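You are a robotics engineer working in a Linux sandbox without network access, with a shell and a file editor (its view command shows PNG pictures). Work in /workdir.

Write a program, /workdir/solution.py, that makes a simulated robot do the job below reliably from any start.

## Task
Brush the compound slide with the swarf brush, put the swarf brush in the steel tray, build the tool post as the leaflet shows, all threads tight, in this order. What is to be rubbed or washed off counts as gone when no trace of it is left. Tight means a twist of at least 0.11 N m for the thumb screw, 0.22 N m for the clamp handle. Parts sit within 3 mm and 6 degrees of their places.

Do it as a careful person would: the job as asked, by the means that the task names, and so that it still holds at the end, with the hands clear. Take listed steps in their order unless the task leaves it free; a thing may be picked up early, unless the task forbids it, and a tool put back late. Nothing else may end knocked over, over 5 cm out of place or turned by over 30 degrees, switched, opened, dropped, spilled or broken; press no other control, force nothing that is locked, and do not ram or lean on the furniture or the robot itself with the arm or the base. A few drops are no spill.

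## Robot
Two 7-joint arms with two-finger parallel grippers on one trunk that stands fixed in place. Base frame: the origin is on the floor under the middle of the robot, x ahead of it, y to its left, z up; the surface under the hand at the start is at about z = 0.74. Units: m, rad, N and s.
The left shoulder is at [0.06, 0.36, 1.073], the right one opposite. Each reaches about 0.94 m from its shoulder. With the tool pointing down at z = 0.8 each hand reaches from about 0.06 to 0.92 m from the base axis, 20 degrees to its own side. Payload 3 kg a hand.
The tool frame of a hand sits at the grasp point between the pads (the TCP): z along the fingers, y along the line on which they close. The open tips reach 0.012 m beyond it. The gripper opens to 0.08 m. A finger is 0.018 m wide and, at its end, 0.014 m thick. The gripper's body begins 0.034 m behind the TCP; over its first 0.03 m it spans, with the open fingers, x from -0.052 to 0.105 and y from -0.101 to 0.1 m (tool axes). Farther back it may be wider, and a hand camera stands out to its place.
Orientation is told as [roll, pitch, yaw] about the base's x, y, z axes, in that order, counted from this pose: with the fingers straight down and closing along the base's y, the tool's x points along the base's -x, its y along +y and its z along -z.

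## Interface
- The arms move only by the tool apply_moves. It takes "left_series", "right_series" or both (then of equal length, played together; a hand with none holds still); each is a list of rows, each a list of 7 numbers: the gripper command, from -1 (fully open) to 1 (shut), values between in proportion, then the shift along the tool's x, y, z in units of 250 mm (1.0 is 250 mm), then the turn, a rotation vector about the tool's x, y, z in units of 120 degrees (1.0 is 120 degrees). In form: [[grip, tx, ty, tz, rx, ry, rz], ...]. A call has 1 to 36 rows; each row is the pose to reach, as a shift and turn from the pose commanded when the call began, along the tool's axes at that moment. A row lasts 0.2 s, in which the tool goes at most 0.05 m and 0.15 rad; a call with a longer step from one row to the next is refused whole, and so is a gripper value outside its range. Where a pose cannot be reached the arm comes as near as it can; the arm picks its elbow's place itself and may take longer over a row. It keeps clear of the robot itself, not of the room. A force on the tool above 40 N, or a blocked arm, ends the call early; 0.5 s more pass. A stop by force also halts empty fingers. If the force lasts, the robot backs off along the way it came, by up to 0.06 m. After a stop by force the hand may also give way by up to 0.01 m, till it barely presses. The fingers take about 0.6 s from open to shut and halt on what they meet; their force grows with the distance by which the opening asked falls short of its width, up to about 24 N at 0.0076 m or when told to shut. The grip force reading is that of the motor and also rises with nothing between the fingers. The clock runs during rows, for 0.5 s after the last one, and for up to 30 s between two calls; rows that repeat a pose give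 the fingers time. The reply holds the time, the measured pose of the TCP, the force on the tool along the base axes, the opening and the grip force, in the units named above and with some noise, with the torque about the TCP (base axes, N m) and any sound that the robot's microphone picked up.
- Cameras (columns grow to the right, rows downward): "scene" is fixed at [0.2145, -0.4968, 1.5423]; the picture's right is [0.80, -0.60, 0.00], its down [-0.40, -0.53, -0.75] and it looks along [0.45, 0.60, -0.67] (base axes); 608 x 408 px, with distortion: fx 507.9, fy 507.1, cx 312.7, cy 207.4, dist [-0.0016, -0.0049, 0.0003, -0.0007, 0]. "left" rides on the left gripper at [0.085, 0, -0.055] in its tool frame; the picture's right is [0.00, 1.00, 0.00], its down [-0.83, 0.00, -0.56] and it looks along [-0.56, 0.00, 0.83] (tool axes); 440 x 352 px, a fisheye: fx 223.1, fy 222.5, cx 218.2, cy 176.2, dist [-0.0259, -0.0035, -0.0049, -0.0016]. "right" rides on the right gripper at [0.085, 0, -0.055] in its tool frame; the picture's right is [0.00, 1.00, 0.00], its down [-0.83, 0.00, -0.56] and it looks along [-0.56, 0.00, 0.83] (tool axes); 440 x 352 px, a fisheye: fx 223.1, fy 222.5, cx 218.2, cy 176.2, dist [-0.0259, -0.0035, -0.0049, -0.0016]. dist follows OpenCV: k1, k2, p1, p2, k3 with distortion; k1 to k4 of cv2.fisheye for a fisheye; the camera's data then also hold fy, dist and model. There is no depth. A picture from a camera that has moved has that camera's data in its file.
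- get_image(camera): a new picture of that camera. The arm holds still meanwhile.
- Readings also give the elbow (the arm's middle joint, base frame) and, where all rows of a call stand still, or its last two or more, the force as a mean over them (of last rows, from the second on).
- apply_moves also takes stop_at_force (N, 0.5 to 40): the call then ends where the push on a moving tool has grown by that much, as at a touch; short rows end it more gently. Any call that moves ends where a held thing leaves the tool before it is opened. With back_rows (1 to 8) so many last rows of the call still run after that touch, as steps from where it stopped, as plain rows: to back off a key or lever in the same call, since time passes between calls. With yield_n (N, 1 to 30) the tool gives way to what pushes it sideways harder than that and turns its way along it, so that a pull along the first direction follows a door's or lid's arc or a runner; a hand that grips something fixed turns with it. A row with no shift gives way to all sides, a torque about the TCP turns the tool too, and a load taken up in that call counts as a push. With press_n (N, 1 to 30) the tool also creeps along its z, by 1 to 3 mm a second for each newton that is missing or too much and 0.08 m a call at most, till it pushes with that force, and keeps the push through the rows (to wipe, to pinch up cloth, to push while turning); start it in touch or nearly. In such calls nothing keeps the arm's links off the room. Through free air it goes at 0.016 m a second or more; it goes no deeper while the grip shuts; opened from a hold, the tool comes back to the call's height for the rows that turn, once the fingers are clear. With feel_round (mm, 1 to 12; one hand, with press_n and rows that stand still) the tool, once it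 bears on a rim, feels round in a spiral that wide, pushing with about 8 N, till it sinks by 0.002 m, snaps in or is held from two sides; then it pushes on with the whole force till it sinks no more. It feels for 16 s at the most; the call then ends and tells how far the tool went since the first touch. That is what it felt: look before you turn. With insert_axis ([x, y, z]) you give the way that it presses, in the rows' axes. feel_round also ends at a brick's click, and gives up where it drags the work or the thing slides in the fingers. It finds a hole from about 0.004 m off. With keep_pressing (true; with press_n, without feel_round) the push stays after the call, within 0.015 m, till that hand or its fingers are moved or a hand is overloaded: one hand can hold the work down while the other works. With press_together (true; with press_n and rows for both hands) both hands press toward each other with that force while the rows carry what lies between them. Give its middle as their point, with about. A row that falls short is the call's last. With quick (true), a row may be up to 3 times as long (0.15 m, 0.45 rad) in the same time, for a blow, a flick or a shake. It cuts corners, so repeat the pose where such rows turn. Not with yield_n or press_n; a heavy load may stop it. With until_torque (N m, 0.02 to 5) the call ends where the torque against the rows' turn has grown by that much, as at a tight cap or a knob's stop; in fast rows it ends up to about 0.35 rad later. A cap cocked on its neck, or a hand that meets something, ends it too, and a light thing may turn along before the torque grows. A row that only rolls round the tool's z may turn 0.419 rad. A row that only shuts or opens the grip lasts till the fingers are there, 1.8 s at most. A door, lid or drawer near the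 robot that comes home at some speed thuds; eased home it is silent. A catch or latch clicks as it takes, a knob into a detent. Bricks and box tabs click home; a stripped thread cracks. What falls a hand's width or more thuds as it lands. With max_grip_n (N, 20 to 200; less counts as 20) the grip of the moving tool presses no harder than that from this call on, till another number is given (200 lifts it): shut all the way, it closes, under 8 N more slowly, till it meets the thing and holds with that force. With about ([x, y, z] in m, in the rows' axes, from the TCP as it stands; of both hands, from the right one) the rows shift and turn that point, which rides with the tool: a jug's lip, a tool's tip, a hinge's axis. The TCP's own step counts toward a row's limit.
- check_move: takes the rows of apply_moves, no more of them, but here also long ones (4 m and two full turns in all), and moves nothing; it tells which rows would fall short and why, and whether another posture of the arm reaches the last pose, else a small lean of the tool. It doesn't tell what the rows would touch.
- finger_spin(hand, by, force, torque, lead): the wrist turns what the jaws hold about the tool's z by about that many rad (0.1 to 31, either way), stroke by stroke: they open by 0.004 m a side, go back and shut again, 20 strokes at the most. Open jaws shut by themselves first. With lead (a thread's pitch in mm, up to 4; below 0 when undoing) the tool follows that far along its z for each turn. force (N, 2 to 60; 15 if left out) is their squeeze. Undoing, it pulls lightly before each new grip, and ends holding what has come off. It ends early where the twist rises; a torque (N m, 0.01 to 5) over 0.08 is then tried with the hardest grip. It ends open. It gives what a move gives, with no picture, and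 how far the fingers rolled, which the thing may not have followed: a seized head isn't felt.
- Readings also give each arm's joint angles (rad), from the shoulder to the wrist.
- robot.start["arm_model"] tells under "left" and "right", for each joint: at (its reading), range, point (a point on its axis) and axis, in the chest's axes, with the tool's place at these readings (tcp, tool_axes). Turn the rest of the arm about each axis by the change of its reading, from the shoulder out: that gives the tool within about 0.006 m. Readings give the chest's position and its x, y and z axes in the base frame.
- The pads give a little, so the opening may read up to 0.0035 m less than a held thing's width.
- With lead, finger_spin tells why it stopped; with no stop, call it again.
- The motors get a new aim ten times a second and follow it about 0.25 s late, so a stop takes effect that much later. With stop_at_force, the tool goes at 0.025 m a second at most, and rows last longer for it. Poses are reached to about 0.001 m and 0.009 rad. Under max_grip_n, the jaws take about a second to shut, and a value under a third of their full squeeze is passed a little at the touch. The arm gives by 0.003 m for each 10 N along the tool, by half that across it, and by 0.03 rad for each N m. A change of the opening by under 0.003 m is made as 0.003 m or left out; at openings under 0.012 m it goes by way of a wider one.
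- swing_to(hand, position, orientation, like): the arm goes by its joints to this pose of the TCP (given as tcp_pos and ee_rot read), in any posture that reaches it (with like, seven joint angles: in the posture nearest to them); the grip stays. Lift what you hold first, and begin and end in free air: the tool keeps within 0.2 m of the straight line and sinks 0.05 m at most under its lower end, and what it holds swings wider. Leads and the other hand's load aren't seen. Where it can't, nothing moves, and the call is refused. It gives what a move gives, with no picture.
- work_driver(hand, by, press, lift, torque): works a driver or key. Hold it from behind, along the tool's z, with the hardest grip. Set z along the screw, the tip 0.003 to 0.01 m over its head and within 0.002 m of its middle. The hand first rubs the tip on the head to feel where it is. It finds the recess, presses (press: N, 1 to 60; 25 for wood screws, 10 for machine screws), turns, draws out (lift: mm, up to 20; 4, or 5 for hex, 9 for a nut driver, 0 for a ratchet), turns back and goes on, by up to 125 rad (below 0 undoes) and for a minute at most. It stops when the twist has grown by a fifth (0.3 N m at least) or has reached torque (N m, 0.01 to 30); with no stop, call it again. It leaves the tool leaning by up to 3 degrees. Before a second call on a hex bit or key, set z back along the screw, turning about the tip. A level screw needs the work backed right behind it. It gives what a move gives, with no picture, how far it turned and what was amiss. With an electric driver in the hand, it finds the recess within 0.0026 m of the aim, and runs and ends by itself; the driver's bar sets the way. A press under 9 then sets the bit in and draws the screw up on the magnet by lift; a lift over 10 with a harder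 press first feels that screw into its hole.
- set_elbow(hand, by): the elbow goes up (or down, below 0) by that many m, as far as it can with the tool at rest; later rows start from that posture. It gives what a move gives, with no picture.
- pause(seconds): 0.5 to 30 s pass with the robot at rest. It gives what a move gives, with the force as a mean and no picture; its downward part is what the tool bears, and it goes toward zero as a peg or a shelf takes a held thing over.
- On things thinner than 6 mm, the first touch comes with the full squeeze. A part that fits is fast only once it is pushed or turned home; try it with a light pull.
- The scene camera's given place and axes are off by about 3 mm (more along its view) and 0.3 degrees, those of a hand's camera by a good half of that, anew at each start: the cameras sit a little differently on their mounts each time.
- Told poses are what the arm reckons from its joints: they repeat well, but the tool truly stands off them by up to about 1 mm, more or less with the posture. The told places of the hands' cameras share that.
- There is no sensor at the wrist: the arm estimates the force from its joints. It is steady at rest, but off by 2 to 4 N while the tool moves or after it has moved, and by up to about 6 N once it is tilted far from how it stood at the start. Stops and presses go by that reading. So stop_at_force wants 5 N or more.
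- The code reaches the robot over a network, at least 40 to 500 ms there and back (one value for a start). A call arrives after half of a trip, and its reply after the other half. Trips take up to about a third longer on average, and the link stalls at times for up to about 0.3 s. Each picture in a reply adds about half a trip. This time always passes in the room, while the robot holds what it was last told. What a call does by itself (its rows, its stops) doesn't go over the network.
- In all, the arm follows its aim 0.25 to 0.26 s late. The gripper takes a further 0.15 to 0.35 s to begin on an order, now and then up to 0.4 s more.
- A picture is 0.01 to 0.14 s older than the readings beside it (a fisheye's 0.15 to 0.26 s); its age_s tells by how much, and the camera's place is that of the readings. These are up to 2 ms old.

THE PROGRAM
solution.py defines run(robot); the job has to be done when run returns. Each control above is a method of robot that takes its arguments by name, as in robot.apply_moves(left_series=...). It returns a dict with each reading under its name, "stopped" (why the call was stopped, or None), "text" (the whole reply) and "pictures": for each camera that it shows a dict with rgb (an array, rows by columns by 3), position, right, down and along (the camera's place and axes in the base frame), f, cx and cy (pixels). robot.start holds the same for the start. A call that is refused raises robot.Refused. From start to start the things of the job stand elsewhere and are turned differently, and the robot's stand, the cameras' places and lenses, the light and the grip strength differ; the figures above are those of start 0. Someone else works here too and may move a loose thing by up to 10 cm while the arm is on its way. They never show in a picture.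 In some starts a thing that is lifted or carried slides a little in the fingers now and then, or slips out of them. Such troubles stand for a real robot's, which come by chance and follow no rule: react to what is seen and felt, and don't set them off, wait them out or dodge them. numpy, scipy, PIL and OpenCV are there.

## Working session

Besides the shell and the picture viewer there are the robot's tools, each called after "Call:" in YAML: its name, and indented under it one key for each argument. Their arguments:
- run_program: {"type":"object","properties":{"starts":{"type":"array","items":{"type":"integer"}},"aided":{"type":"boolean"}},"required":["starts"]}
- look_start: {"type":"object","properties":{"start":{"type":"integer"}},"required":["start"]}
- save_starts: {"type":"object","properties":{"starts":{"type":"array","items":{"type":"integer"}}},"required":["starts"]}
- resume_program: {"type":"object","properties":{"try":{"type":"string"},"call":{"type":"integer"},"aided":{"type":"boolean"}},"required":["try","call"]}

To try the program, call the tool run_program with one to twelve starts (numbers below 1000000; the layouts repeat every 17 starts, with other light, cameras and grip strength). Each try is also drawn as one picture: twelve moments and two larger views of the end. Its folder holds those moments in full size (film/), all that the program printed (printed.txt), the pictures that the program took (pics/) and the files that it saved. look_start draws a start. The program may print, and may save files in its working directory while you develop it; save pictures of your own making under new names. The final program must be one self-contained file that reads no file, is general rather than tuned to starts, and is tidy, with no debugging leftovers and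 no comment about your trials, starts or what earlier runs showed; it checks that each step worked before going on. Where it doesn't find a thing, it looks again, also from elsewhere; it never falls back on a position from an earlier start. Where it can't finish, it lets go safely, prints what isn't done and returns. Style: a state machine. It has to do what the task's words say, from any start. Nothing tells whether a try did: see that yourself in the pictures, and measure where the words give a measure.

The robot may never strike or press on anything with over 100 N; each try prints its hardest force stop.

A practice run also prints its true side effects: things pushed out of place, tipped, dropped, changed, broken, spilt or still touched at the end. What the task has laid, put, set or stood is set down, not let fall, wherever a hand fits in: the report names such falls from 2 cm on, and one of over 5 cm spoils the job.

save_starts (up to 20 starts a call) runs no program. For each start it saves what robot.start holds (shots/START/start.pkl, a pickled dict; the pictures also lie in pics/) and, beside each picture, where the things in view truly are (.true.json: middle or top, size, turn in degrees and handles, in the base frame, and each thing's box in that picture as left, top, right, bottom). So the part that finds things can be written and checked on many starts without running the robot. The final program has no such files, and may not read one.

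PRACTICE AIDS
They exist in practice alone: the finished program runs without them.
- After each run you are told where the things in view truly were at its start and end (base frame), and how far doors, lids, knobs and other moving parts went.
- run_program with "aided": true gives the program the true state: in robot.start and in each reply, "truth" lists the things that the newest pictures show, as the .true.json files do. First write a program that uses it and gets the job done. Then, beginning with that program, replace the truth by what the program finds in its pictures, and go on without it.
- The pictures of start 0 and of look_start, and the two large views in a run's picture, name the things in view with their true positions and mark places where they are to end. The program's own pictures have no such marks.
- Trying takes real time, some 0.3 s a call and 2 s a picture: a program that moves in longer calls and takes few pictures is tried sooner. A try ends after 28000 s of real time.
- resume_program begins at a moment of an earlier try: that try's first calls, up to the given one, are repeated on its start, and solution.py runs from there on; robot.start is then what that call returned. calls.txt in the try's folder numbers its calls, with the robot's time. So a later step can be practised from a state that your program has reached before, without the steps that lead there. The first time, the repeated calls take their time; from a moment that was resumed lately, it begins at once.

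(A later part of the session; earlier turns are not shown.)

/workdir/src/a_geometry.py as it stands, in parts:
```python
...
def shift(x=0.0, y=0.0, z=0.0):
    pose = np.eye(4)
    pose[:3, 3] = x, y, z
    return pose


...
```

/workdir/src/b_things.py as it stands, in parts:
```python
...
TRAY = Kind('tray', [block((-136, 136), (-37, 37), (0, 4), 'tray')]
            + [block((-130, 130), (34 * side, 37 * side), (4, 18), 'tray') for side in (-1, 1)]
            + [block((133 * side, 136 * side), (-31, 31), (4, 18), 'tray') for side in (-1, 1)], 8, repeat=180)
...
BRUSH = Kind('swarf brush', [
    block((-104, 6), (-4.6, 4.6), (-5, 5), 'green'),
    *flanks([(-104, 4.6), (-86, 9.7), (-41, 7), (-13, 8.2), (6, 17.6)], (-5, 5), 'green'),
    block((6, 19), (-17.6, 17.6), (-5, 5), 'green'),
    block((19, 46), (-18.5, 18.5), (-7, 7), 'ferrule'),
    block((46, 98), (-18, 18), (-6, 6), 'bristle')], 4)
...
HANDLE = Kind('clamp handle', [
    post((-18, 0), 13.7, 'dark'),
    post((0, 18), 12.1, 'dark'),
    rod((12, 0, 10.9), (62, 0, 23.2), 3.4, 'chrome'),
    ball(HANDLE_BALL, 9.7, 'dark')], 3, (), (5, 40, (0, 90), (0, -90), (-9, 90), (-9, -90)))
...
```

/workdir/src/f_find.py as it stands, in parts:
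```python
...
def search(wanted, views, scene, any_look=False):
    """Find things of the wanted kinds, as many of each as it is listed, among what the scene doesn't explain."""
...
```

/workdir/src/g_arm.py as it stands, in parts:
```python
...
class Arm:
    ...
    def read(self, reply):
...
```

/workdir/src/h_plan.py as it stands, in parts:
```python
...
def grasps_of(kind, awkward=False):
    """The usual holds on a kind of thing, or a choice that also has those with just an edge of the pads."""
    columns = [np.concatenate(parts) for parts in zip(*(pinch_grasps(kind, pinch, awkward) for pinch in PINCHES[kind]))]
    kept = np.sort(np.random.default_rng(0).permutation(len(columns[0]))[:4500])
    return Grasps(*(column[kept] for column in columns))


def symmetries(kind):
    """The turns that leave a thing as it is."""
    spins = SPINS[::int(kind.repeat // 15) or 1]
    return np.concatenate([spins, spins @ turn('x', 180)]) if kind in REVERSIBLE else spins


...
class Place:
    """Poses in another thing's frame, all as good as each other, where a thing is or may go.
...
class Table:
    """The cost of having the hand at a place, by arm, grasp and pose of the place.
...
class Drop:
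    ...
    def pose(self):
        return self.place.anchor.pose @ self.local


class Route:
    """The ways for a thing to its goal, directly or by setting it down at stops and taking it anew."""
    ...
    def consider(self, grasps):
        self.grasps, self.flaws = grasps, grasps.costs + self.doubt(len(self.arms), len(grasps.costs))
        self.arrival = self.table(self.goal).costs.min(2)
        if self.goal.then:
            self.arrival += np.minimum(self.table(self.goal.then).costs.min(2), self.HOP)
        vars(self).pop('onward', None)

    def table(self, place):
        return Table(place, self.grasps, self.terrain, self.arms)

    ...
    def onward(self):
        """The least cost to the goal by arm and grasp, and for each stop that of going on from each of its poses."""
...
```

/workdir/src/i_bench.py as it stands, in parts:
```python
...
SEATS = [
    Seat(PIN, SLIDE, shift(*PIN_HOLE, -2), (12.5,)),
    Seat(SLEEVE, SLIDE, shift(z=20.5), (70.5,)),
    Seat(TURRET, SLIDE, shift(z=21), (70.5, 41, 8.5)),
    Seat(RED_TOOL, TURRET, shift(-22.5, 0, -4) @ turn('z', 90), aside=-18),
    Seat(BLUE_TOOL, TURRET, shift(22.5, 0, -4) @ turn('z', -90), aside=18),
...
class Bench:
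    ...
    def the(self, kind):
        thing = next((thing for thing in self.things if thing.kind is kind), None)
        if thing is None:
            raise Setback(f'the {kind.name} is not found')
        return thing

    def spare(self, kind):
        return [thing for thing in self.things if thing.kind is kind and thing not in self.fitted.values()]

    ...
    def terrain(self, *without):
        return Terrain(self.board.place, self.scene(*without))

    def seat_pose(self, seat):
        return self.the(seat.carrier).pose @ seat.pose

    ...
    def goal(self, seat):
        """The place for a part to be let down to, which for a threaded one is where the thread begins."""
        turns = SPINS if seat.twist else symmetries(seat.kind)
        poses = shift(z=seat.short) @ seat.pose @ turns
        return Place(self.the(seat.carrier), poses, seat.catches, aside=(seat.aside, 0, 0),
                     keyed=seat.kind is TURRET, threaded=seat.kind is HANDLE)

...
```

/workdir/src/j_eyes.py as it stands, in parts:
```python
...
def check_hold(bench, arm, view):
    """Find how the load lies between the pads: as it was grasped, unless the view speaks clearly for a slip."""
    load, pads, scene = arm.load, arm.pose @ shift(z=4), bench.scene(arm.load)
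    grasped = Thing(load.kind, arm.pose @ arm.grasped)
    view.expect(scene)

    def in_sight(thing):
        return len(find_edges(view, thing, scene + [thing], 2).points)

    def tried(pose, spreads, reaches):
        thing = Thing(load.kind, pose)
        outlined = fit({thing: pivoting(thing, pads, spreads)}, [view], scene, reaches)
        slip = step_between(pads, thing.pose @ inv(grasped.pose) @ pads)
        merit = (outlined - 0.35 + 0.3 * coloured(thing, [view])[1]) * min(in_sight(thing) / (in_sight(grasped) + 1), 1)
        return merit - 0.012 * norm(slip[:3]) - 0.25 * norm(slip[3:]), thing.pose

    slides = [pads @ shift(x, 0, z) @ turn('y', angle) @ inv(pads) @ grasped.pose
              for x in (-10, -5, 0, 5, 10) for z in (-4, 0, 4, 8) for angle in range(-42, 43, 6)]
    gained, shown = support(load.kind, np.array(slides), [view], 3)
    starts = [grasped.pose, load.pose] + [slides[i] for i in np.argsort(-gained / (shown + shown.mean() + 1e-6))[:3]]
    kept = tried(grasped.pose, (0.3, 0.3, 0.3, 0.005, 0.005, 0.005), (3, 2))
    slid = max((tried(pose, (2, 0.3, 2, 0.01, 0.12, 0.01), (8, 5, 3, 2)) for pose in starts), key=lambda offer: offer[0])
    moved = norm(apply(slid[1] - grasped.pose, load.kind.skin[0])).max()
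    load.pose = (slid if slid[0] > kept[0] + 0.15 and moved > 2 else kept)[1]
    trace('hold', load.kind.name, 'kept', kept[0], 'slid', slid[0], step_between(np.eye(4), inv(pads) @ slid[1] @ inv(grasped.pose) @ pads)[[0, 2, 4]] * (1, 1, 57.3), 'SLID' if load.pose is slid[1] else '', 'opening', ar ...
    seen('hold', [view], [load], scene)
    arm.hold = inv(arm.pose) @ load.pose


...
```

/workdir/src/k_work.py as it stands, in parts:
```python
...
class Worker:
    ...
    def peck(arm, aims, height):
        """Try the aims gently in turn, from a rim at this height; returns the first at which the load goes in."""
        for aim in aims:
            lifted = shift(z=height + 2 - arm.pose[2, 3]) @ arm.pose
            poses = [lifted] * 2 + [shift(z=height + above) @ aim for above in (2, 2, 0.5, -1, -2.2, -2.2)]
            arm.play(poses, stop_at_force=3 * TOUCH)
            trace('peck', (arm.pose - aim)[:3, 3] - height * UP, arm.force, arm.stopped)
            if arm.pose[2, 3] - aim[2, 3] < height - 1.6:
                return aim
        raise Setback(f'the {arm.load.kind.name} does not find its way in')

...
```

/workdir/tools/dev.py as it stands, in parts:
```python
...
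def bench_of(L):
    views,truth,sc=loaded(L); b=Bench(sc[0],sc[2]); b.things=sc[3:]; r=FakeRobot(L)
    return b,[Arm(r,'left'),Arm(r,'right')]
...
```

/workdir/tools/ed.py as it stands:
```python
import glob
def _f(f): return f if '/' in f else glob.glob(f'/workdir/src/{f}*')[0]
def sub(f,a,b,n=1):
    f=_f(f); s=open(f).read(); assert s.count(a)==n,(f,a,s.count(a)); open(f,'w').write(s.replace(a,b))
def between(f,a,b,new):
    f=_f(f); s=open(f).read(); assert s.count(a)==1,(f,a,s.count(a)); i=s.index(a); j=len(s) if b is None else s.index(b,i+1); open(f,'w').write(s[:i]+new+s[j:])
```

```bash
cd /workdir; for r in runs/031_start3*; do echo $r; grep -E "stroke|====|pulled" $r/log.txt | awk '/====/{if(s!="")print s; s=""} /plan stroke/{s=s" ["$5" t"$8" r"$10"]"} /pulled/{s=s" P:"$4"/"$5} / stroke 0.6/{n++; s=s" "int($6)} / stroke 0.11/{s=s" <"$6">"}' ; done; grep -E "crank" runs/031_start34/log.txt | tail -22 | cut -c1-100
```

```text
runs/031_start34
 [left t0.03 r90] 89 90 90 90 90 90 90 90 90 89 90 90 90 90 90 90 89 <5.27> <19.19>
 [left t0.03 r90] 90 90 90 89 90 90 90 90 90 90 90 90 90 90 89 90 90 <4.93> <24.18>
 [left t0.03 r90] 90 90 90 90 90 90 90 89 90 89 89 90 90 90 90 89 89 <5.44> <5.79>
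 [left t0.03 r90] 89 89 90 90 90 90 90 90 90 90 90 90 90 90 89 90 89 <3.38> <4.7>
 [left t0.03 r0]
 59 P:True/4.9
runs/031_start35
 [left t0.04 r90] 90 90 90 90 90 90 90 90 90 90 90 89 90 90 90 90 90 <37.53> <5.27> <6.82>
 [left t5.01 r90] 89 89 89 90 90 89 89 89 89 90 90 90 90 90 90 90 89 <0.52>
 [left t5.02 r90] <0.92> <3.5>
 [left t0.05 r90] 90 90 90 90 90 90 90 90 90 90 90 90 89 90 89 89 90 <3.32> <2.12>
 [left t0.05 r90] 90 90 90 90 89 90 90 89 89 89 89 90 89 90 90 90 89 <9.11> <4.98>
 [left t0.03 r0]
 60 P:True/4.9
runs/031_start36
 [left t0.03 r90] 90 90 90 90 90 90 90 90 89 90 89 89 89 89 89 89 90 <6.07> <19.02>
 [left t5.02 r90] 90 90 90 90 89 90 89 90 89 89 90 90 89 90 90 89 90 <7.27> <2.8>
 [left t5.02 r90] 89 90 90 89 89 90 89 90 89 89 90 90 89 89 90 90 90 <1.42> <1.6>
 [right t12.03 r90] 90 90 90 90 90 90 90 90 90 90 90 90 90 90 90 89 90 <21.34> <14.72>
 [left t0.03 r0]
 89 P:True/5.01
runs/031_start38
 [left t0.04 r90] 90 90 90 89 90 89 90 90 90 90 90 90 90 90 90 90 90 <2.29> <10.31>
 [left t0.04 r90] 90 90 90 90 90 90 90 89 90 90 90 90 90 90 90 90 90 <2.86> <12.49>
 [left t4.95 r90] 90 90 90 90 90 90 89 89 90 89 89 90 90 90 90 89 89 <1.26> <3.03>
 [left t4.92 r90] 90 90 90 89 90 89 90 90 90 90 90 90 90 90 90 90 90 <11.43> <19.05>
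 [left t0.09 r0]
 60 P:True/4.9
[914 2317s] crank 3.56 -142.61 7.14 [ 0.2 -0.8  0.8] False
[915 2318s] crank 3.57 -146.11 1.56 [ 1.3 -1.   1. ] True
[916 2319s] crank 3.58 -149.61 1.6 [ 0.6 -1.5  0.7] True
[917 2321s] crank 3.59 -153.11 2.2 [ 1.7 -1.6  0.3] True
[918 2322s] crank 3.6 -156.61 1.79 [ 0.8 -1.6 -0.3] True
[919 2329s] crank 3.89 98.4 1.38 [-1.4  0.   1.1] True
[920 2330s] crank 3.91 91.4 0.9 [-0.9  0.   0.2] True
[921 2332s] crank 3.92 87.9 1.0 [-1.  -0.1 -0.2] True
[922 2333s] crank 3.93 84.4 1.06 [-1.   0.7 -0.6] True
[923 2334s] crank 3.94 80.9 1.08 [-0.9  1.2  0.6] True
[924 2336s] crank 3.95 77.4 1.62 [-1.5  0.7  0.7] True
[925 2337s] crank 3.96 73.9 1.59 [-1.6  0.2  0.6] True
[926 2338s] crank 3.97 70.4 1.73 [-1.8  0.1  0.1] True
[927 2340s] crank 3.98 66.9 1.45 [-1.7 -0.3 -0.6] True
[928 2341s] crank 3.99 63.4 1.88 [-2.4 -0.6  0.3] True
[929 2343s] crank 4.0 59.9 2.36 [-2.9 -0.3 -0.4] True
[930 2344s] crank 4.01 56.4 1.92 [-2.5 -0.3 -0.6] True
[931 2345s] crank 4.02 52.9 3.22 [-3.2  1.1  0. ] True
[932 2346s] crank 4.03 49.4 3.07 [-4.9 -1.  -0.7] True
[933 2348s] crank 4.04 45.9 5.39 [-7.8 -0.3  0.5] True
[934 2349s] crank 4.05 42.4 7.72 [-10.9   0.5   2.5] True
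[935 2350s] crank 4.06 38.9 8.46 [-10.5   2.4   2.9] True
```

```bash
cd /workdir; cat > tools/turns.py <<'E'
import sys,re
for r in sys.argv[1:]:
    L=open(r+'/log.txt').read().split('\n'); out=[]; last=None; st=''
    for i,l in enumerate(L):
        if '====' in l: st=l.split()[3]
        m=re.search(r'seat (thumb screw|clamp handle)',l)
        if m and 'truth' in L[i+1]:
            y=re.search(r'yaw \S+/(\S+) z (\S+)',L[i+1])
            if not y: continue
            if st=='FIT': last=float(y[1]),y[2]
            elif st in('SCREW_DOWN','CLAMP') and last: out.append(f"{m[1][-6:]} {((last[0]-float(y[1]))+180)%360-180:.0f} z {last[1]}->{y[2]}")
    print(r,' | '.join(out))
E
python3 tools/turns.py runs/031_start3*; sed -n 286,324p runs/031_start35/log.txt | cut -c1-170 | grep -v -E "confirm (tray|swarf|clamp)|truth (tray|swarf|clamp)"
```

```text
runs/031_start34  screw 20 z 0.83->0.825 |  screw 13 z 0.83->0.825 |  screw 18 z 0.83->0.825 |  screw 13 z 0.83->0.825 | handle -44 z 0.875->0.868
runs/031_start35  screw 25 z 0.83->0.825 |  screw 24 z 0.83->0.825 |  screw 19 z 0.83->0.825 |  screw 23 z 0.83->0.825 | handle -14 z 0.875->0.868
runs/031_start36  screw 18 z 0.83->0.825 |  screw 21 z 0.83->0.825 |  screw 15 z 0.83->0.825 |  screw 20 z 0.83->0.825 | handle -39 z 0.875->0.868
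runs/031_start38  screw 10 z 0.83->0.825 |  screw 13 z 0.83->0.825 |  screw 23 z 0.83->0.825 |  screw 24 z 0.83->0.825 | handle -10 z 0.875->0.868
[371 811s] ==== FIT thumb screw real 1156s
[371 811s] pick thumb screw right cost 16.58 at pick 2.33 flaw 4.71 arrival inf tilt 60.0 grasp [ 10.39   0.   -25.  ] [-0.87  0.    0.5 ] 7.5 20.6
[381 840s] confirm thumb screw 0.67 0.41 [-0.39 -0.03 -0.    0.   -0.   -0.01]
[381 840s]      truth thumb screw err [-1.   0.6 -0.6] tilt 180/180 yaw 175/149.0 z 0.761 
[381 840s] pick thumb screw right cost 16.26 at pick 2.33 flaw 4.71 arrival inf tilt 60.0 grasp [ 10.39   0.   -25.  ] [-0.87  0.    0.5 ] 7.5 20.6
[385 850s] reached  [ 0.13 -0.35 -0.35]
[386 851s] grip thumb screw 6.0 for 7.5 [-0.8 -1.6  3.1]
[387 853s] drop stop 9.95 [ 712.7  -112.83  764.47] tilt 39.83 run 0 lift 0
[391 869s] hold thumb screw kept 0.38 slid 0.32 [-5.18  4.26 -6.86]  opening 6.0
[391 869s]      truth thumb screw err [0.8 0.  0.2] tilt 80/80 yaw -106/-26.0 z 0.776 
[393 875s] sank stopped in row 17  [-0.21  0.51  0.82] [ 0.9 -1.   0.6] 6.0
[395 878s] pick thumb screw left cost 2.9 at pick 1.24 flaw 0.15 arrival 1.33 tilt 28.17 grasp [-5.91  0.    4.62] [ 0.79  0.   -0.62] 18.0 31.1
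[403 895s] confirm thumb screw 0.43 0.39 [-4.35  0.25 -0.02 -0.02  0.06 -1.08]
[403 895s]      truth thumb screw err [ 2.2 -0.8 -0.1] tilt 80/80 yaw -106/-146.0 z 0.762 
[403 895s] SETBACK the thumb screw is no longer where it was
[403 895s] ==== RECOVER thumb screw real 1244s
[405 899s] ==== SURVEY thumb screw real 1247s
[432 951s] elbow [-0.07  0.78  0.66  1.43 -0.71  0.9  -2.34] [ 0.42  0.66  0.    1.47 -0.15  0.77 -2.62]
[433 953s] swung [ 0.39  0.66  0.04  1.47 -0.18  0.78 -2.61] 0.47
[437 958s] confirm compound slide 0.65 0.35 [ 0.16 -0.05  0.01 -0.01 -0.   -0.18]
[437 958s]      truth compound slide err [0.5 0.6 0.2] tilt 0/0 yaw 90/-90.0 z 0.803 
[437 958s] confirm spacing collar 0.84 0.6 [ 0.11 -0.1  -0.   -0.   -0.    0.01]
[437 958s]      truth spacing collar err [ 0.1 -0.2 -0.2] tilt 0/0 yaw 98/-155.0 z 0.762 
[437 958s] confirm thrust washer 0.74 0.62 [-0.02 -0.2   0.    0.    0.   -0.  ]
[437 958s]      truth thrust washer err [-0.5 -0.6 -0.5] tilt 0/0 yaw -0/-90.0 z 0.764 
[437 958s] confirm thumb screw 0.76 0.62 [-9.63  1.41 -0.01 -0.14 -0.62 10.31]
[437 958s]      truth thumb screw err [-0.1 -0.1 -0.1] tilt 80/80 yaw -98/-146.0 z 0.762 
[437 958s] confirm thumb screw 0.8 0.48 [-0.09 -0.1   0.    0.   -0.    0.01]
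[437 958s]      truth thumb screw err [-0.5  0.5 -0.6] tilt 180/180 yaw -168/166.0 z 0.761 
[437 958s] confirm thumb screw 0.67 0.48 [-0.21 -0.04  0.    0.    0.    0.05]
[437 958s]      truth thumb screw err [-0.4  0.2  0. ] tilt 0/0 yaw -60/82.0 z 0.776 
[437 958s] found 15 missing []
[437 958s] ==== FIT thumb screw real 1299s
```

```bash
cd /workdir; sed -n '304,316p;334,343p;400,413p;433,443p;531,542p' runs/031_start38/log.txt | cut -c1-200 | grep -v -E "confirm (tray|swarf|clamp)|truth (tray|swarf|clamp)"; echo; sed -n 122,174p runs/031_start36/log.txt | cut -c1-170
```

```text
[395 834s] ==== FIT thumb screw real 1270s
[395 834s] pick thumb screw left cost 8.11 at pick 5.36 flaw 2.27 arrival 0.44 tilt 50.26 grasp [-8.6   0.    8.89] [ 0.5   0.   -0.87] 18.0 42.2
[399 865s] elbow [ 1.42  0.6  -0.84  2.05 -0.92  0.47 -1.07] [ 0.66  0.43  0.    2.   -1.35  0.79 -0.88]
[400 867s] swung [ 0.66  0.44  0.    2.   -1.34  0.79 -0.89] 0.54
[404 872s] confirm thumb screw 0.8 0.61 [-0.34  0.18  0.   -0.02 -0.04 -1.05]
[404 872s]      truth thumb screw err [-0.2 -0.3 -0.1] tilt 80/80 yaw -104/147.0 z 0.747 
[404 872s] pick thumb screw left cost 7.77 at pick 5.6 flaw 1.72 arrival 0.44 tilt 50.27 grasp [-7.85  0.    7.59] [ 0.5   0.   -0.87] 18.0 42.2
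[408 881s] reached  [ 0.08 -0.08  0.07]
[409 882s] grip thumb screw 19.0 for 18.0 [-1.3 -1.6  0.5]
[411 885s]    !! stopped in row 6 (left hand): the held thing left the tool; the commanded pose is now the measured one stopped in row 6 (left hand): the held thing left the tool; the commanded pose i
[411 885s] SETBACK the left arm was held up: stopped in row 6 (left hand): the held thing left the tool; the commanded pose is now the measured one
[411 885s] ==== RECOVER thumb screw real 1330s
[413 889s] ==== SURVEY thumb screw real 1332s
[443 947s] ==== FIT thumb screw real 1385s
[443 947s] pick thumb screw left cost 0.11 at pick 0.01 flaw 0.06 arrival 0.01 tilt 5.0 grasp [0. 0. 0.] [ 0.09  0.   -1.  ] 18.0 31.1
[452 973s] confirm thumb screw 0.64 0.32 [-0.07  0.89 -0.    0.   -0.    0.04]
[452 973s]      truth thumb screw err [-0.9  1.1  0.1] tilt 0/0 yaw 15/-115.0 z 0.776 
[452 973s] pick thumb screw left cost 0.09 at pick 0.01 flaw 0.06 arrival 0.01 tilt 5.01 grasp [0. 0. 0.] [ 0.09  0.   -1.  ] 18.0 31.1
[456 981s] reached  [-0.13  0.19 -0.39]
[457 983s] grip thumb screw 17.0 for 18.0 [ 0.6 -2.6  0.1]
[458 985s] drop goal 0.03 [792.44 156.16 844.68] tilt 5.02 run 0 lift 0
[460 988s] hold thumb screw kept 0.34 slid 0.4 [-0.06 -0.5  -0.22]  opening 17.0
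[460 988s]      truth thumb screw err [-0.   0.5 -0.4] tilt 0/1 yaw -1/-101.0 z 0.864 
[515 1147s] ==== FIT thumb screw real 1814s
[515 1147s] pick thumb screw left cost 17.91 at pick 3.91 flaw 6.04 arrival inf tilt 40.94 grasp [ -9.44  -7.22 -13.37] [ 0.79  0.6  -0.14] 44.0 49.3
[521 1162s] elbow [ 1.18  0.44 -0.72  2.17 -1.36  0.09 -1.22] [ 0.52  0.35  0.    2.15 -1.58  0.33 -1.16]
[522 1164s] swung [ 0.51  0.35  0.    2.15 -1.57  0.33 -1.17] 0.42
[524 1166s] confirm thumb screw 0.73 0.62 [ 0.52 -0.12  0.    0.    0.05  1.05]
[524 1166s]      truth thumb screw err [ 0.2 -0.2 -0.1] tilt 80/80 yaw -68/10.0 z 0.747 
[524 1166s] pick thumb screw left cost 12.53 at pick 0.33 flaw 5.49 arrival inf tilt 8.1 grasp [ -9.9   -4.   -13.29] [ 0.96 -0.21 -0.17] 44.0 53.2
[529 1196s] reached  [0.3  0.41 0.25]
[530 1198s] grip thumb screw 41.5 for 44.0 [-0.8  0.7  0.6]
[531 1200s] drop stop 6.83 [736.78 247.39 764.66] tilt 11.99 run 0 lift 0
[532 1204s]    !! stopped in row 17 (left hand): the held thing left the tool; the commanded pose is now the measured one stopped in row 17 (left hand): the held thing left the tool; the commanded pos
[532 1204s] SETBACK the left arm was held up: stopped in row 17 (left hand): the held thing left the tool; the commanded pose is now the measured one
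[532 1204s] ==== RECOVER thumb screw real 1880s
[534 1207s] ==== SURVEY thumb screw real 1883s
[568 1270s] ==== FIT thumb screw real 1942s
[568 1270s] pick thumb screw left cost 3.43 at pick 0.93 flaw 1.03 arrival 1.34 tilt 28.37 grasp [7.09 0.   5.54] [-0.79  0.   -0.62] 18.0 31.1
[577 1295s] confirm thumb screw 0.73 0.47 [ 0.    0.14 -0.    0.01 -0.01 -0.54]
[577 1295s]      truth thumb screw err [-0.8  0.3  0. ] tilt 80/80 yaw 172/166.0 z 0.762 
[577 1295s] pick thumb screw left cost 3.32 at pick 0.93 flaw 1.03 arrival 1.34 tilt 28.37 grasp [7.09 0.   5.54] [-0.79  0.   -0.62] 18.0 31.1
[581 1303s] reached  [ 0.13  0.09 -0.09]
[582 1304s] grip thumb screw 16.8 for 18.0 [-1.8 -1.4 -0.3]
[583 1306s]    !! stopped in row 5 (left hand): the held thing left the tool; the commanded pose is now the measured one stopped in row 5 (left hand): the held thing left the tool; the commanded pose 
[583 1306s] SETBACK the left arm was held up: stopped in row 5 (left hand): the held thing left the tool; the commanded pose is now the measured one
[583 1306s] ==== RECOVER thumb screw real 1972s
[585 1309s] ==== SURVEY thumb screw real 1975s
[707 1605s] ==== FIT thrust washer real 2419s
[707 1605s] pick thrust washer left cost 3.06 at pick 0.23 flaw 2.23 arrival 0.6 tilt 0.0 grasp [-0.  0.  9.] [ 0.  0. -1.] 26.0 39.1
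[714 1615s] confirm thrust washer 0.84 0.67 [-0.18 -0.06  0.   -0.    0.   -0.01]
[714 1615s]      truth thrust washer err [-0.7  0.1 -0.4] tilt 0/0 yaw -134/-90.0 z 0.764 
[714 1615s] pick thrust washer left cost 3.06 at pick 0.22 flaw 2.23 arrival 0.6 tilt 0.0 grasp [-0.  0.  9.] [ 0.  0. -1.] 26.0 39.1
[718 1623s] reached  [0.27 0.26 0.2 ]
[719 1624s] grip thrust washer 24.8 for 26.0 [ 0.9 -1.9  1.6]
[720 1626s] drop goal 0.61 [769.71 134.67 827.98] tilt 0.09 run 0 lift 0
[721 1628s]    !! stopped in row 5 (left hand): the held thing left the tool; the commanded pose is now the measured one stopped in row 5 (left hand): the held thing left the tool; the commanded pose 
[721 1628s] SETBACK the left arm was held up: stopped in row 5 (left hand): the held thing left the tool; the commanded pose is now the measured one
[721 1628s] ==== RECOVER thrust washer real 2441s
[723 1631s] ==== SURVEY thrust washer real 2443s

[164 382s] ==== FIT index pin real 493s
[164 382s] pick index pin left cost 20.66 at pick 1.16 flaw 0.66 arrival inf tilt 4.2 grasp [10.5  0.   8. ] [-1.  0. -0.] 8.0 21.1
[171 405s] confirm index pin 0.65 0.48 [ 1.67  1.85 -0.    0.   -0.    1.52]
[171 405s]      truth index pin err [ 2.3  0.6 -0.4] tilt 90/90 yaw -87/93.0 z 0.744 
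[171 405s] pick index pin left cost 20.88 at pick 1.46 flaw 0.66 arrival inf tilt 4.2 grasp [10.5  0.   8. ] [-1.  0. -0.] 8.0 17.2
[175 413s] reached  [-0.24 -0.67 -0.17]
[176 414s] grip index pin 6.7 for 8.0 [ 0.9 -1.8  0.2]
[177 416s] drop stop 18.79 [648.99 241.14 758.48] tilt 0.01 run 0 lift 0
[179 420s] hold index pin kept 0.06 slid 0.35 [-0.14  0.03  3.73]  opening 6.7
[179 420s]      truth index pin err [1.6 1.8 0. ] tilt 90/90 yaw -15/120.0 z 0.773 
[181 426s] sank stopped in row 15  [-0.33  0.08 -0.05] [ 0.9 -2.6  1.1] 6.7
[183 428s] pick index pin left cost 14.01 at pick 2.83 flaw 2.81 arrival inf tilt 52.99 grasp [-11.11   0.     9.77] [ 0.6  0.  -0.8] 8.0 21.1
[188 453s] elbow [ 1.12  0.55 -0.81  2.06 -1.25  0.38 -0.99] [ 0.4   0.41  0.    2.04 -1.55  0.69 -0.92]
[189 455s] swung [ 0.4   0.4  -0.    2.04 -1.54  0.69 -0.92] 0.32
[193 460s] confirm index pin 0.42 0.52 [-2.48  0.65  0.04  0.   -0.01  0.27]
[193 460s]      truth index pin err [-0.5  2.8 -0.5] tilt 90/90 yaw 120/120.0 z 0.759 
[193 460s] pick index pin right cost 13.86 at pick 2.3 flaw 2.43 arrival inf tilt 38.0 grasp [11.16  0.    7.52] [-0.79  0.   -0.62] 8.0 21.1
[198 482s] reached  [ 0.27 -0.6   0.11]
[199 484s] grip index pin 6.5 for 8.0 [ 0.5  1.5 -0.8]
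[200 486s] drop stop 9.25 [648.99 241.14 765.47] tilt 51.99 run 0 lift 0
[203 493s] hold index pin kept 0.18 slid 0.25 [ 0.04  0.12 -0.25]  opening 6.5
[203 493s]      truth index pin err [ 0.7  0.4 -0.8] tilt 0/1 yaw -165/-36.0 z 0.781 
[205 499s] sank stopped in row 18  [ 0.19 -0.08 -0.22] [-0.4  3.  -1. ] 6.5
[207 502s] pick index pin left cost 3.89 at pick 0.0 flaw 1.71 arrival 2.17 tilt 0.01 grasp [-0.   0.  15.5] [ 0.  0. -1.] 8.0 21.1
[216 521s] confirm index pin 0.59 0.41 [-0.56  0.9   0.03  0.01 -0.    0.01]
[216 521s]      truth index pin err [0.4 1.  0.5] tilt 0/0 yaw -165/-36.0 z 0.765 
[216 521s] pick index pin left cost 3.89 at pick 0.0 flaw 1.71 arrival 2.17 tilt 0.0 grasp [-0.   0.  15.5] [ 0.  0. -1.] 8.0 21.1
[220 529s] reached  [ 0.01  0.01 -0.05]
[221 531s] grip index pin 6.7 for 8.0 [-1.1 -1.3  1.4]
[222 532s] drop goal 2.16 [788.99  66.03 778.96] tilt 0.02 run 0 lift 0
[224 536s] hold index pin kept 0.26 slid 0.42 [-0.05  0.41 -5.55] SLID opening 6.7
[224 536s]      truth index pin err [ 0.7 -0.1 -0.7] tilt 6/1 yaw -45/-51.0 z 0.863 
[224 536s] confirm compound slide 0.69 0.86 [ 0.46 -0.28 -0.    0.   -0.   -0.54]
[224 536s]      truth compound slide err [0.1 0.6 0.2] tilt 0/0 yaw 90/-90.0 z 0.803 
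[224 536s] drop goal 4.16 [789.27  65.57 778.96] tilt 5.56 run 0 lift 0
[226 539s] hold index pin kept 0.24 slid 0.33 [-0.2   0.44 -6.11]  opening 6.7
[226 539s]      truth index pin err [-0.2  0.6 -0.3] tilt 6/6 yaw -60/-67.0 z 0.861 
[226 539s] confirm compound slide 0.7 0.89 [-0.35 -0.12 -0.    0.01  0.   -0.05]
[226 539s]      truth compound slide err [-0.3  0.5  0.2] tilt 0/0 yaw 90/-90.0 z 0.803 
[226 539s] drop goal 2.19 [788.91  65.44 778.96] tilt 0.02 run 0 lift 0
[228 542s] hold index pin kept -0.0 slid -0.0 [0. 0. 0.] SLID opening 6.7
[228 542s]      truth index pin err [-0.5  0.6 -0.2] tilt 0/1 yaw -45/-52.0 z 0.816 
[228 542s] confirm compound slide 0.69 0.8 [ 0.3  -0.03 -0.   -0.   -0.   -0.05]
[228 542s]      truth compound slide err [-0.   0.5  0.2] tilt 0/0 yaw 90/-90.0 z 0.803 
[230 548s] sank stopped in row 15  [ 0.21  0.42 11.25] [-0.2 -2.1 -0.6] 6.7
[230 548s] drop goal 2.2 [789.2   65.39 778.96] tilt 0.03 run 0 lift 0
[232 550s] hold index pin kept -0.0 slid -0.0 [0. 0. 0.] SLID opening 6.7
[232 550s]      truth index pin err [-0.6  0.8 -0.1] tilt 0/1 yaw -45/-52.0 z 0.816 
[232 550s] confirm compound slide 0.67 0.8 [-0.02  0.19 -0.   -0.    0.    0.03]
[232 550s]      truth compound slide err [-0.   0.7  0.2] tilt 0/0 yaw 90/-90.0 z 0.803 
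[234 556s] sank stopped in row 14  [-0.08  0.13 11.05] [-0.9 -1.4  0.2] 6.7
[234 556s] SETBACK a move was refused: row 1 steps farther than a row can; nothing moved
[234 556s] ==== RECOVER index pin real 696s
```

```bash
cd /workdir; export OMP_NUM_THREADS=1 OPENBLAS_NUM_THREADS=1; cat > /tmp/e1.py <<'E'
exec(open('tools/ed.py').read())
sub('k',"lifted = shift(z=height + 2 - arm.pose[2, 3]) @ arm.pose","lifted = shift(z=aim[2, 3] + height + 2 - arm.pose[2, 3]) @ arm.pose")
sub('j',"and moved > 2 else","and moved > 2.7 else")
E
python3 /tmp/e1.py; cat tools/dev.py | head -60; cat > /tmp/h11.py <<'E'
exec(open('/workdir/tools/dev.py').read())
TRACE=True
b,arms=bench_of(11); nod=lambda *s: np.zeros(s)
for seat in SEATS[:-1]:
    th=b.spare(seat.kind)[0]; b.fitted[seat]=th; th.pose=b.seat_pose(seat)
b.the(BRUSH).pose=b.the(TRAY).pose@shift(z=11)
th=b.the(HANDLE); T=b.terrain(th); print(th.pose, b.board.place, b.leaflet.place)
stops=b.stops(th,T); print([(len(s.poses),s.bare,s.poses[0][:3,3]) for s in stops])
R=Route(th.kind,b.goal(SEATS[-1]),stops,T,arms,nod)
for g in (grasps_of(HANDLE),grasps_of(HANDLE,True)):
    R.consider(g)
    t=Table(Place(th,symmetries(HANDLE)),g,T,arms); print('pick',np.isfinite(t.costs).sum((1,2)),t.costs.min())
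    for s,o in R.onward[1].items(): print('onward',o.min(), (R.table(s).costs.min(2)+t.costs.min(2)).min())
E
python3 /tmp/h11.py
```

```text
import sys,glob,pickle,json,time,os
exec(''.join(open(f).read() for f in sorted(glob.glob('/workdir/src/[a-y]_*.py'))))
np.set_printoptions(precision=2,suppress=True,linewidth=170)
def grid(ims,n):
    ims=list(ims); h=max(i.shape[0] for i in ims); w=max(i.shape[1] for i in ims)
    ims=[np.pad(i,((0,h-i.shape[0]),(0,w-i.shape[1]),(0,0))) for i in ims]
    while len(ims)%n: ims.append(ims[0]*0)
    return np.vstack([np.hstack(ims[i:i+n]) for i in range(0,len(ims),n)])
def save(im,name='a'): cv2.imwrite(f'/workdir/view/{name}.png',np.ascontiguousarray(np.clip(im,0,255).astype(np.uint8)[:,:,::-1]))
CAM=np.eye(4); CAM[:3,3]=85,0,-55; _a=np.radians(34.2); CAM[:3,:3]=np.array([[0,1,0],[-np.cos(_a),0,-np.sin(_a)],[-np.sin(_a),0,np.cos(_a)]]).T
def mkview(p,lens,opening=80):
    v=View(p,lens,None); v.hand=Thing(hand_kind(opening),v.told@inv(CAM)); v.raw=p['rgb']; return v
def loadpic(f):
    p=json.load(open(f.replace('.png','.json'))); p['rgb']=cv2.imread(f)[:,:,::-1].copy(); return p
def survey(L):
    yc,d=pickle.load(open(f'/workdir/data/L{L}.pkl','rb'))
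    lenses={s:Lens(p) for s,p,t in d[:2]}
    truth={}
    for s,p,t in d:
        for x in (t['things'] if isinstance(t,dict) else t):
            if 'centre' in x: truth[(x['name'],tuple(np.round(x['centre'],2)))]=x
    return yc*1000,lenses,[mkview(p,lenses[s]) for s,p,t in d],list(truth.values())
def overlay(v,things,scene=None,centre=None,half=40,scale=4,edges=False):
    scene=things if scene is None else scene
    if centre is None: x0,y0,w,h=0,0,440,352
    else:
        c=v.project(np.array(centre,float)); x0,y0=int(c[0])-half,int(c[1])-half; w=h=2*half
    M=np.array([[scale,0,-x0*scale+scale/2-.5],[0,scale,-y0*scale+scale/2-.5]],float)
    im=cv2.warpAffine(getattr(v,'raw',v.rgb).astype(np.uint8),M,(int(w*scale),int(h*scale)),flags=cv2.INTER_CUBIC)
    for t in things:
        if t is v.hand:
            P=np.concatenate([s.creases(2)[:,0] for s in t.shapes()])
        else: P=find_edges(v,t,scene,2).points
        for u in v.project(P)@M[:,:2].T+M[:,2]: cv2.circle(im,(int(u[0]*8),int(u[1]*8)),8 if scale>2 else 4,(0,255,255),-1,cv2.LINE_AA,3)
    return im
from scipy.spatial import cKDTree
def shapefit(build,p,cases,reach=3,sigma=1.5,pose_slack=None):
    """one GN step on the dict of params p; cases = [(thing, views, scene)]; poses are marginalised"""
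    names=list(p); K=build(p); Ks=[build({**p,n:p[n]+1e-3}) for n in names]
    H=np.eye(len(names))/sigma**2; b=np.zeros(len(names))
    for thing,views,scene in cases:
        thing.kind=K; A=[];E=[]
        for v in views:
            e=find_edges(v,thing,scene,reach)
            if not len(e.points): continue
            o=thing.outline(v.eye)[:,0]; idx=cKDTree(o).query(e.points)[1]; J=[]
            for k in Ks:
                o2=Thing(k,thing.pose).outline(v.eye)[:,0]
                J.append(np.sum((o2-o)[idx]*e.slopes,1)/1e-3 if len(o2)==len(o) else np.zeros(len(idx)))
            J=np.array(J).T; J[np.abs(J)>20]=0
            A.append(np.c_[J,e.slopes,np.cross(e.points-thing.place,e.slopes)]); E.append(e)
        if not A: continue
        A=np.concatenate(A); e=Edges(*(np.concatenate([getattr(x,n) for x in E]) for n in Edges.__annotations__))
        t,s=e.match(np.zeros(len(A)),reach*0.45); W=A.T*s/4; h=W@A; g=W@t; n=len(names)
        h[n:,n:]+=np.diag(1/(LEVEL if pose_slack is None else pose_slack)**2); S=h[:n,n:]@inv(h[n:,n:]); H+=h[:n,:n]-S@h[n:,:n]; b+=g[:n]-S@g[n:]
    d=np.linalg.solve(H,b); return {n:p[n]+x for n,x in zip(names,d)},np.sqrt(np.diag(inv(H)))
def show(p): print({k:round(float(v),1) for k,v in p.items()})
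def staged(L):
    yc,lenses,views,truth=survey(L)
    slide=Thing(SLIDE,shift(770,yc+20,781)@turn('z',90) if L!=6 else shift(834,yc+17,781)@turn('z',35))
[[  -0.95    0.19    0.26  825.02]
 [   0.26   -0.02    0.97 -420.22]
 [   0.19    0.98   -0.04  754.1 ]
 [   0.      0.      0.      1.  ]] [744.47 -34.36 755.  ] [940.38 -53.18 739.99]
[(24, False, array([  21.3, -275.2,   19. ])), (16, True, array([ -8. , 128. ,  13.7])), (18, True, array([ -8. , 128. ,  13.7])), (13, True, array([ -28. , -244. ,   13.7])), (13, True, array([ -28. , -244. ,   13.7]))]
pick [ 0 18] 0.6999187927982955
onward 4.083133925173706 inf
onward 9.983398504268726 inf
onward 10.014569491872116 inf
onward 9.43172734918519 inf
onward 9.431070543544466 inf
pick [ 0 23] 0.6999187927982955
onward 4.083133925173707 inf
onward 9.451704297014679 inf
onward 9.960053326319056 inf
onward 9.441319810861632 inf
onward 9.892563487830412 inf
```

```bash
cd /workdir; export OMP_NUM_THREADS=1 OPENBLAS_NUM_THREADS=1; cat >> /tmp/h11.py <<'E'
for i in np.flatnonzero(np.isfinite(t.costs[1,:,0]))[:30]:
    h=t.hands[i,0]; print(g.widths[i],g.costs[i].round(1),t.costs[1,i,0].round(1),g.poses[i][:3,3],'y',g.poses[i][:3,1],'z',g.poses[i][:3,2],'| world y',h[:3,1],'z',h[:3,2])
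g=grasps_of(HANDLE); sel=np.flatnonzero((np.abs(g.poses[:,0,1])>0.99)&(g.poses[:,1,2]<-0.9)); print(len(sel)); print(g.poses[sel][:,:3,3])
E
python3 /tmp/h11.py | tail -40 | cut -c1-170
```

```text
 [  0.     5.31 -11.33]
 [  0.     7.24 -10.81]
 [  0.     8.69 -10.42]
 [  0.    10.14 -10.03]
 [  0.     0.   -12.75]
 [  0.     3.   -12.75]
 [  0.     5.5  -12.75]
 [  0.     7.5  -12.75]
 [  0.     9.   -12.75]
 [  0.    10.5  -12.75]
 [  0.     0.   -12.75]
 [  0.     3.   -12.75]
 [  0.     5.5  -12.75]
 [  0.     7.5  -12.75]
 [  0.     9.   -12.75]
 [  0.    10.5  -12.75]
 [  0.     0.    -4.25]
 [  0.     2.9   -3.47]
 [  0.     5.31  -2.83]
 [  0.     7.24  -2.31]
 [  0.     8.69  -1.92]
 [  0.    10.14  -1.53]
 [  0.     0.    -4.25]
 [  0.     2.9   -3.47]
 [  0.     5.31  -2.83]
 [  0.     7.24  -2.31]
 [  0.     8.69  -1.92]
 [  0.    10.14  -1.53]
 [  0.     0.    -4.25]
 [  0.     3.    -4.25]
 [  0.     5.5   -4.25]
 [  0.     7.5   -4.25]
 [  0.     9.    -4.25]
 [  0.    10.5   -4.25]
 [  0.     0.    -4.25]
 [  0.     3.    -4.25]
 [  0.     5.5   -4.25]
 [  0.     7.5   -4.25]
 [  0.     9.    -4.25]
 [  0.    10.5   -4.25]]
```

```bash
cd /workdir; export OMP_NUM_THREADS=1 OPENBLAS_NUM_THREADS=1; sed -i '$ d' /tmp/h11.py; python3 /tmp/h11.py | tail -23 | cut -c1-170 | awk 'NR%3==1'; grep -n "def tilted" -A8 src/f*.py
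```

```text
28.0 0.7 1.1 [  3.67   7.88 -10.42] y [ 0.91 -0.42 -0.  ] z [-0.41 -0.88 -0.26] | world y [-0.94  0.24 -0.24] z [ 0.15 -0.34 -0.93]
28.0 0.9 2.2 [  2.32   4.98 -15.75] y [-0.91  0.42  0.  ] z [-0.42 -0.91 -0.  ] | world y [ 0.94 -0.24  0.24] z [ 0.22 -0.09 -0.97]
28.0 0.5 2.5 [ 2.32  4.98 -6.75] y [-0.91  0.42  0.  ] z [-0.42 -0.91 -0.  ] | world y [ 0.94 -0.24  0.24] z [ 0.22 -0.09 -0.97]
28.0 0.9 1.6 [  2.32   4.98 -15.75] y [ 0.91 -0.42 -0.  ] z [-0.42 -0.91 -0.  ] | world y [-0.94  0.24 -0.24] z [ 0.22 -0.09 -0.97]
28.0 0.5 2.6 [ 2.32  4.98 -4.25] y [-0.91  0.42  0.  ] z [-0.42 -0.91 -0.  ] | world y [ 0.94 -0.24  0.24] z [ 0.22 -0.09 -0.97]
28.0 0.9 1.3 [ 4.44  9.52 -1.25] y [-0.91  0.42  0.  ] z [-0.42 -0.91 -0.  ] | world y [ 0.94 -0.24  0.24] z [ 0.22 -0.09 -0.97]
28.0 0.5 1.9 [ 2.32  4.98 -7.25] y [ 0.91 -0.42 -0.  ] z [-0.42 -0.91 -0.  ] | world y [-0.94  0.24 -0.24] z [ 0.22 -0.09 -0.97]
28.0 0.6 0.9 [ 3.17  6.8  -1.75] y [ 0.91 -0.42 -0.  ] z [-0.42 -0.91 -0.  ] | world y [-0.94  0.24 -0.24] z [ 0.22 -0.09 -0.97]
120:def tilted(tilt):
121-    about_y, about_x = tilt if isinstance(tilt, tuple) else (tilt, 0)
122-    return turn('y', about_y) @ turn('x', about_x)
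123-
124-
125-def orientations(kind):
126-    """All the ways that a thing may lie, about 15 degrees apart."""
127-    poses = []
128-    for tilt in (*kind.rests, *kind.leans):
```

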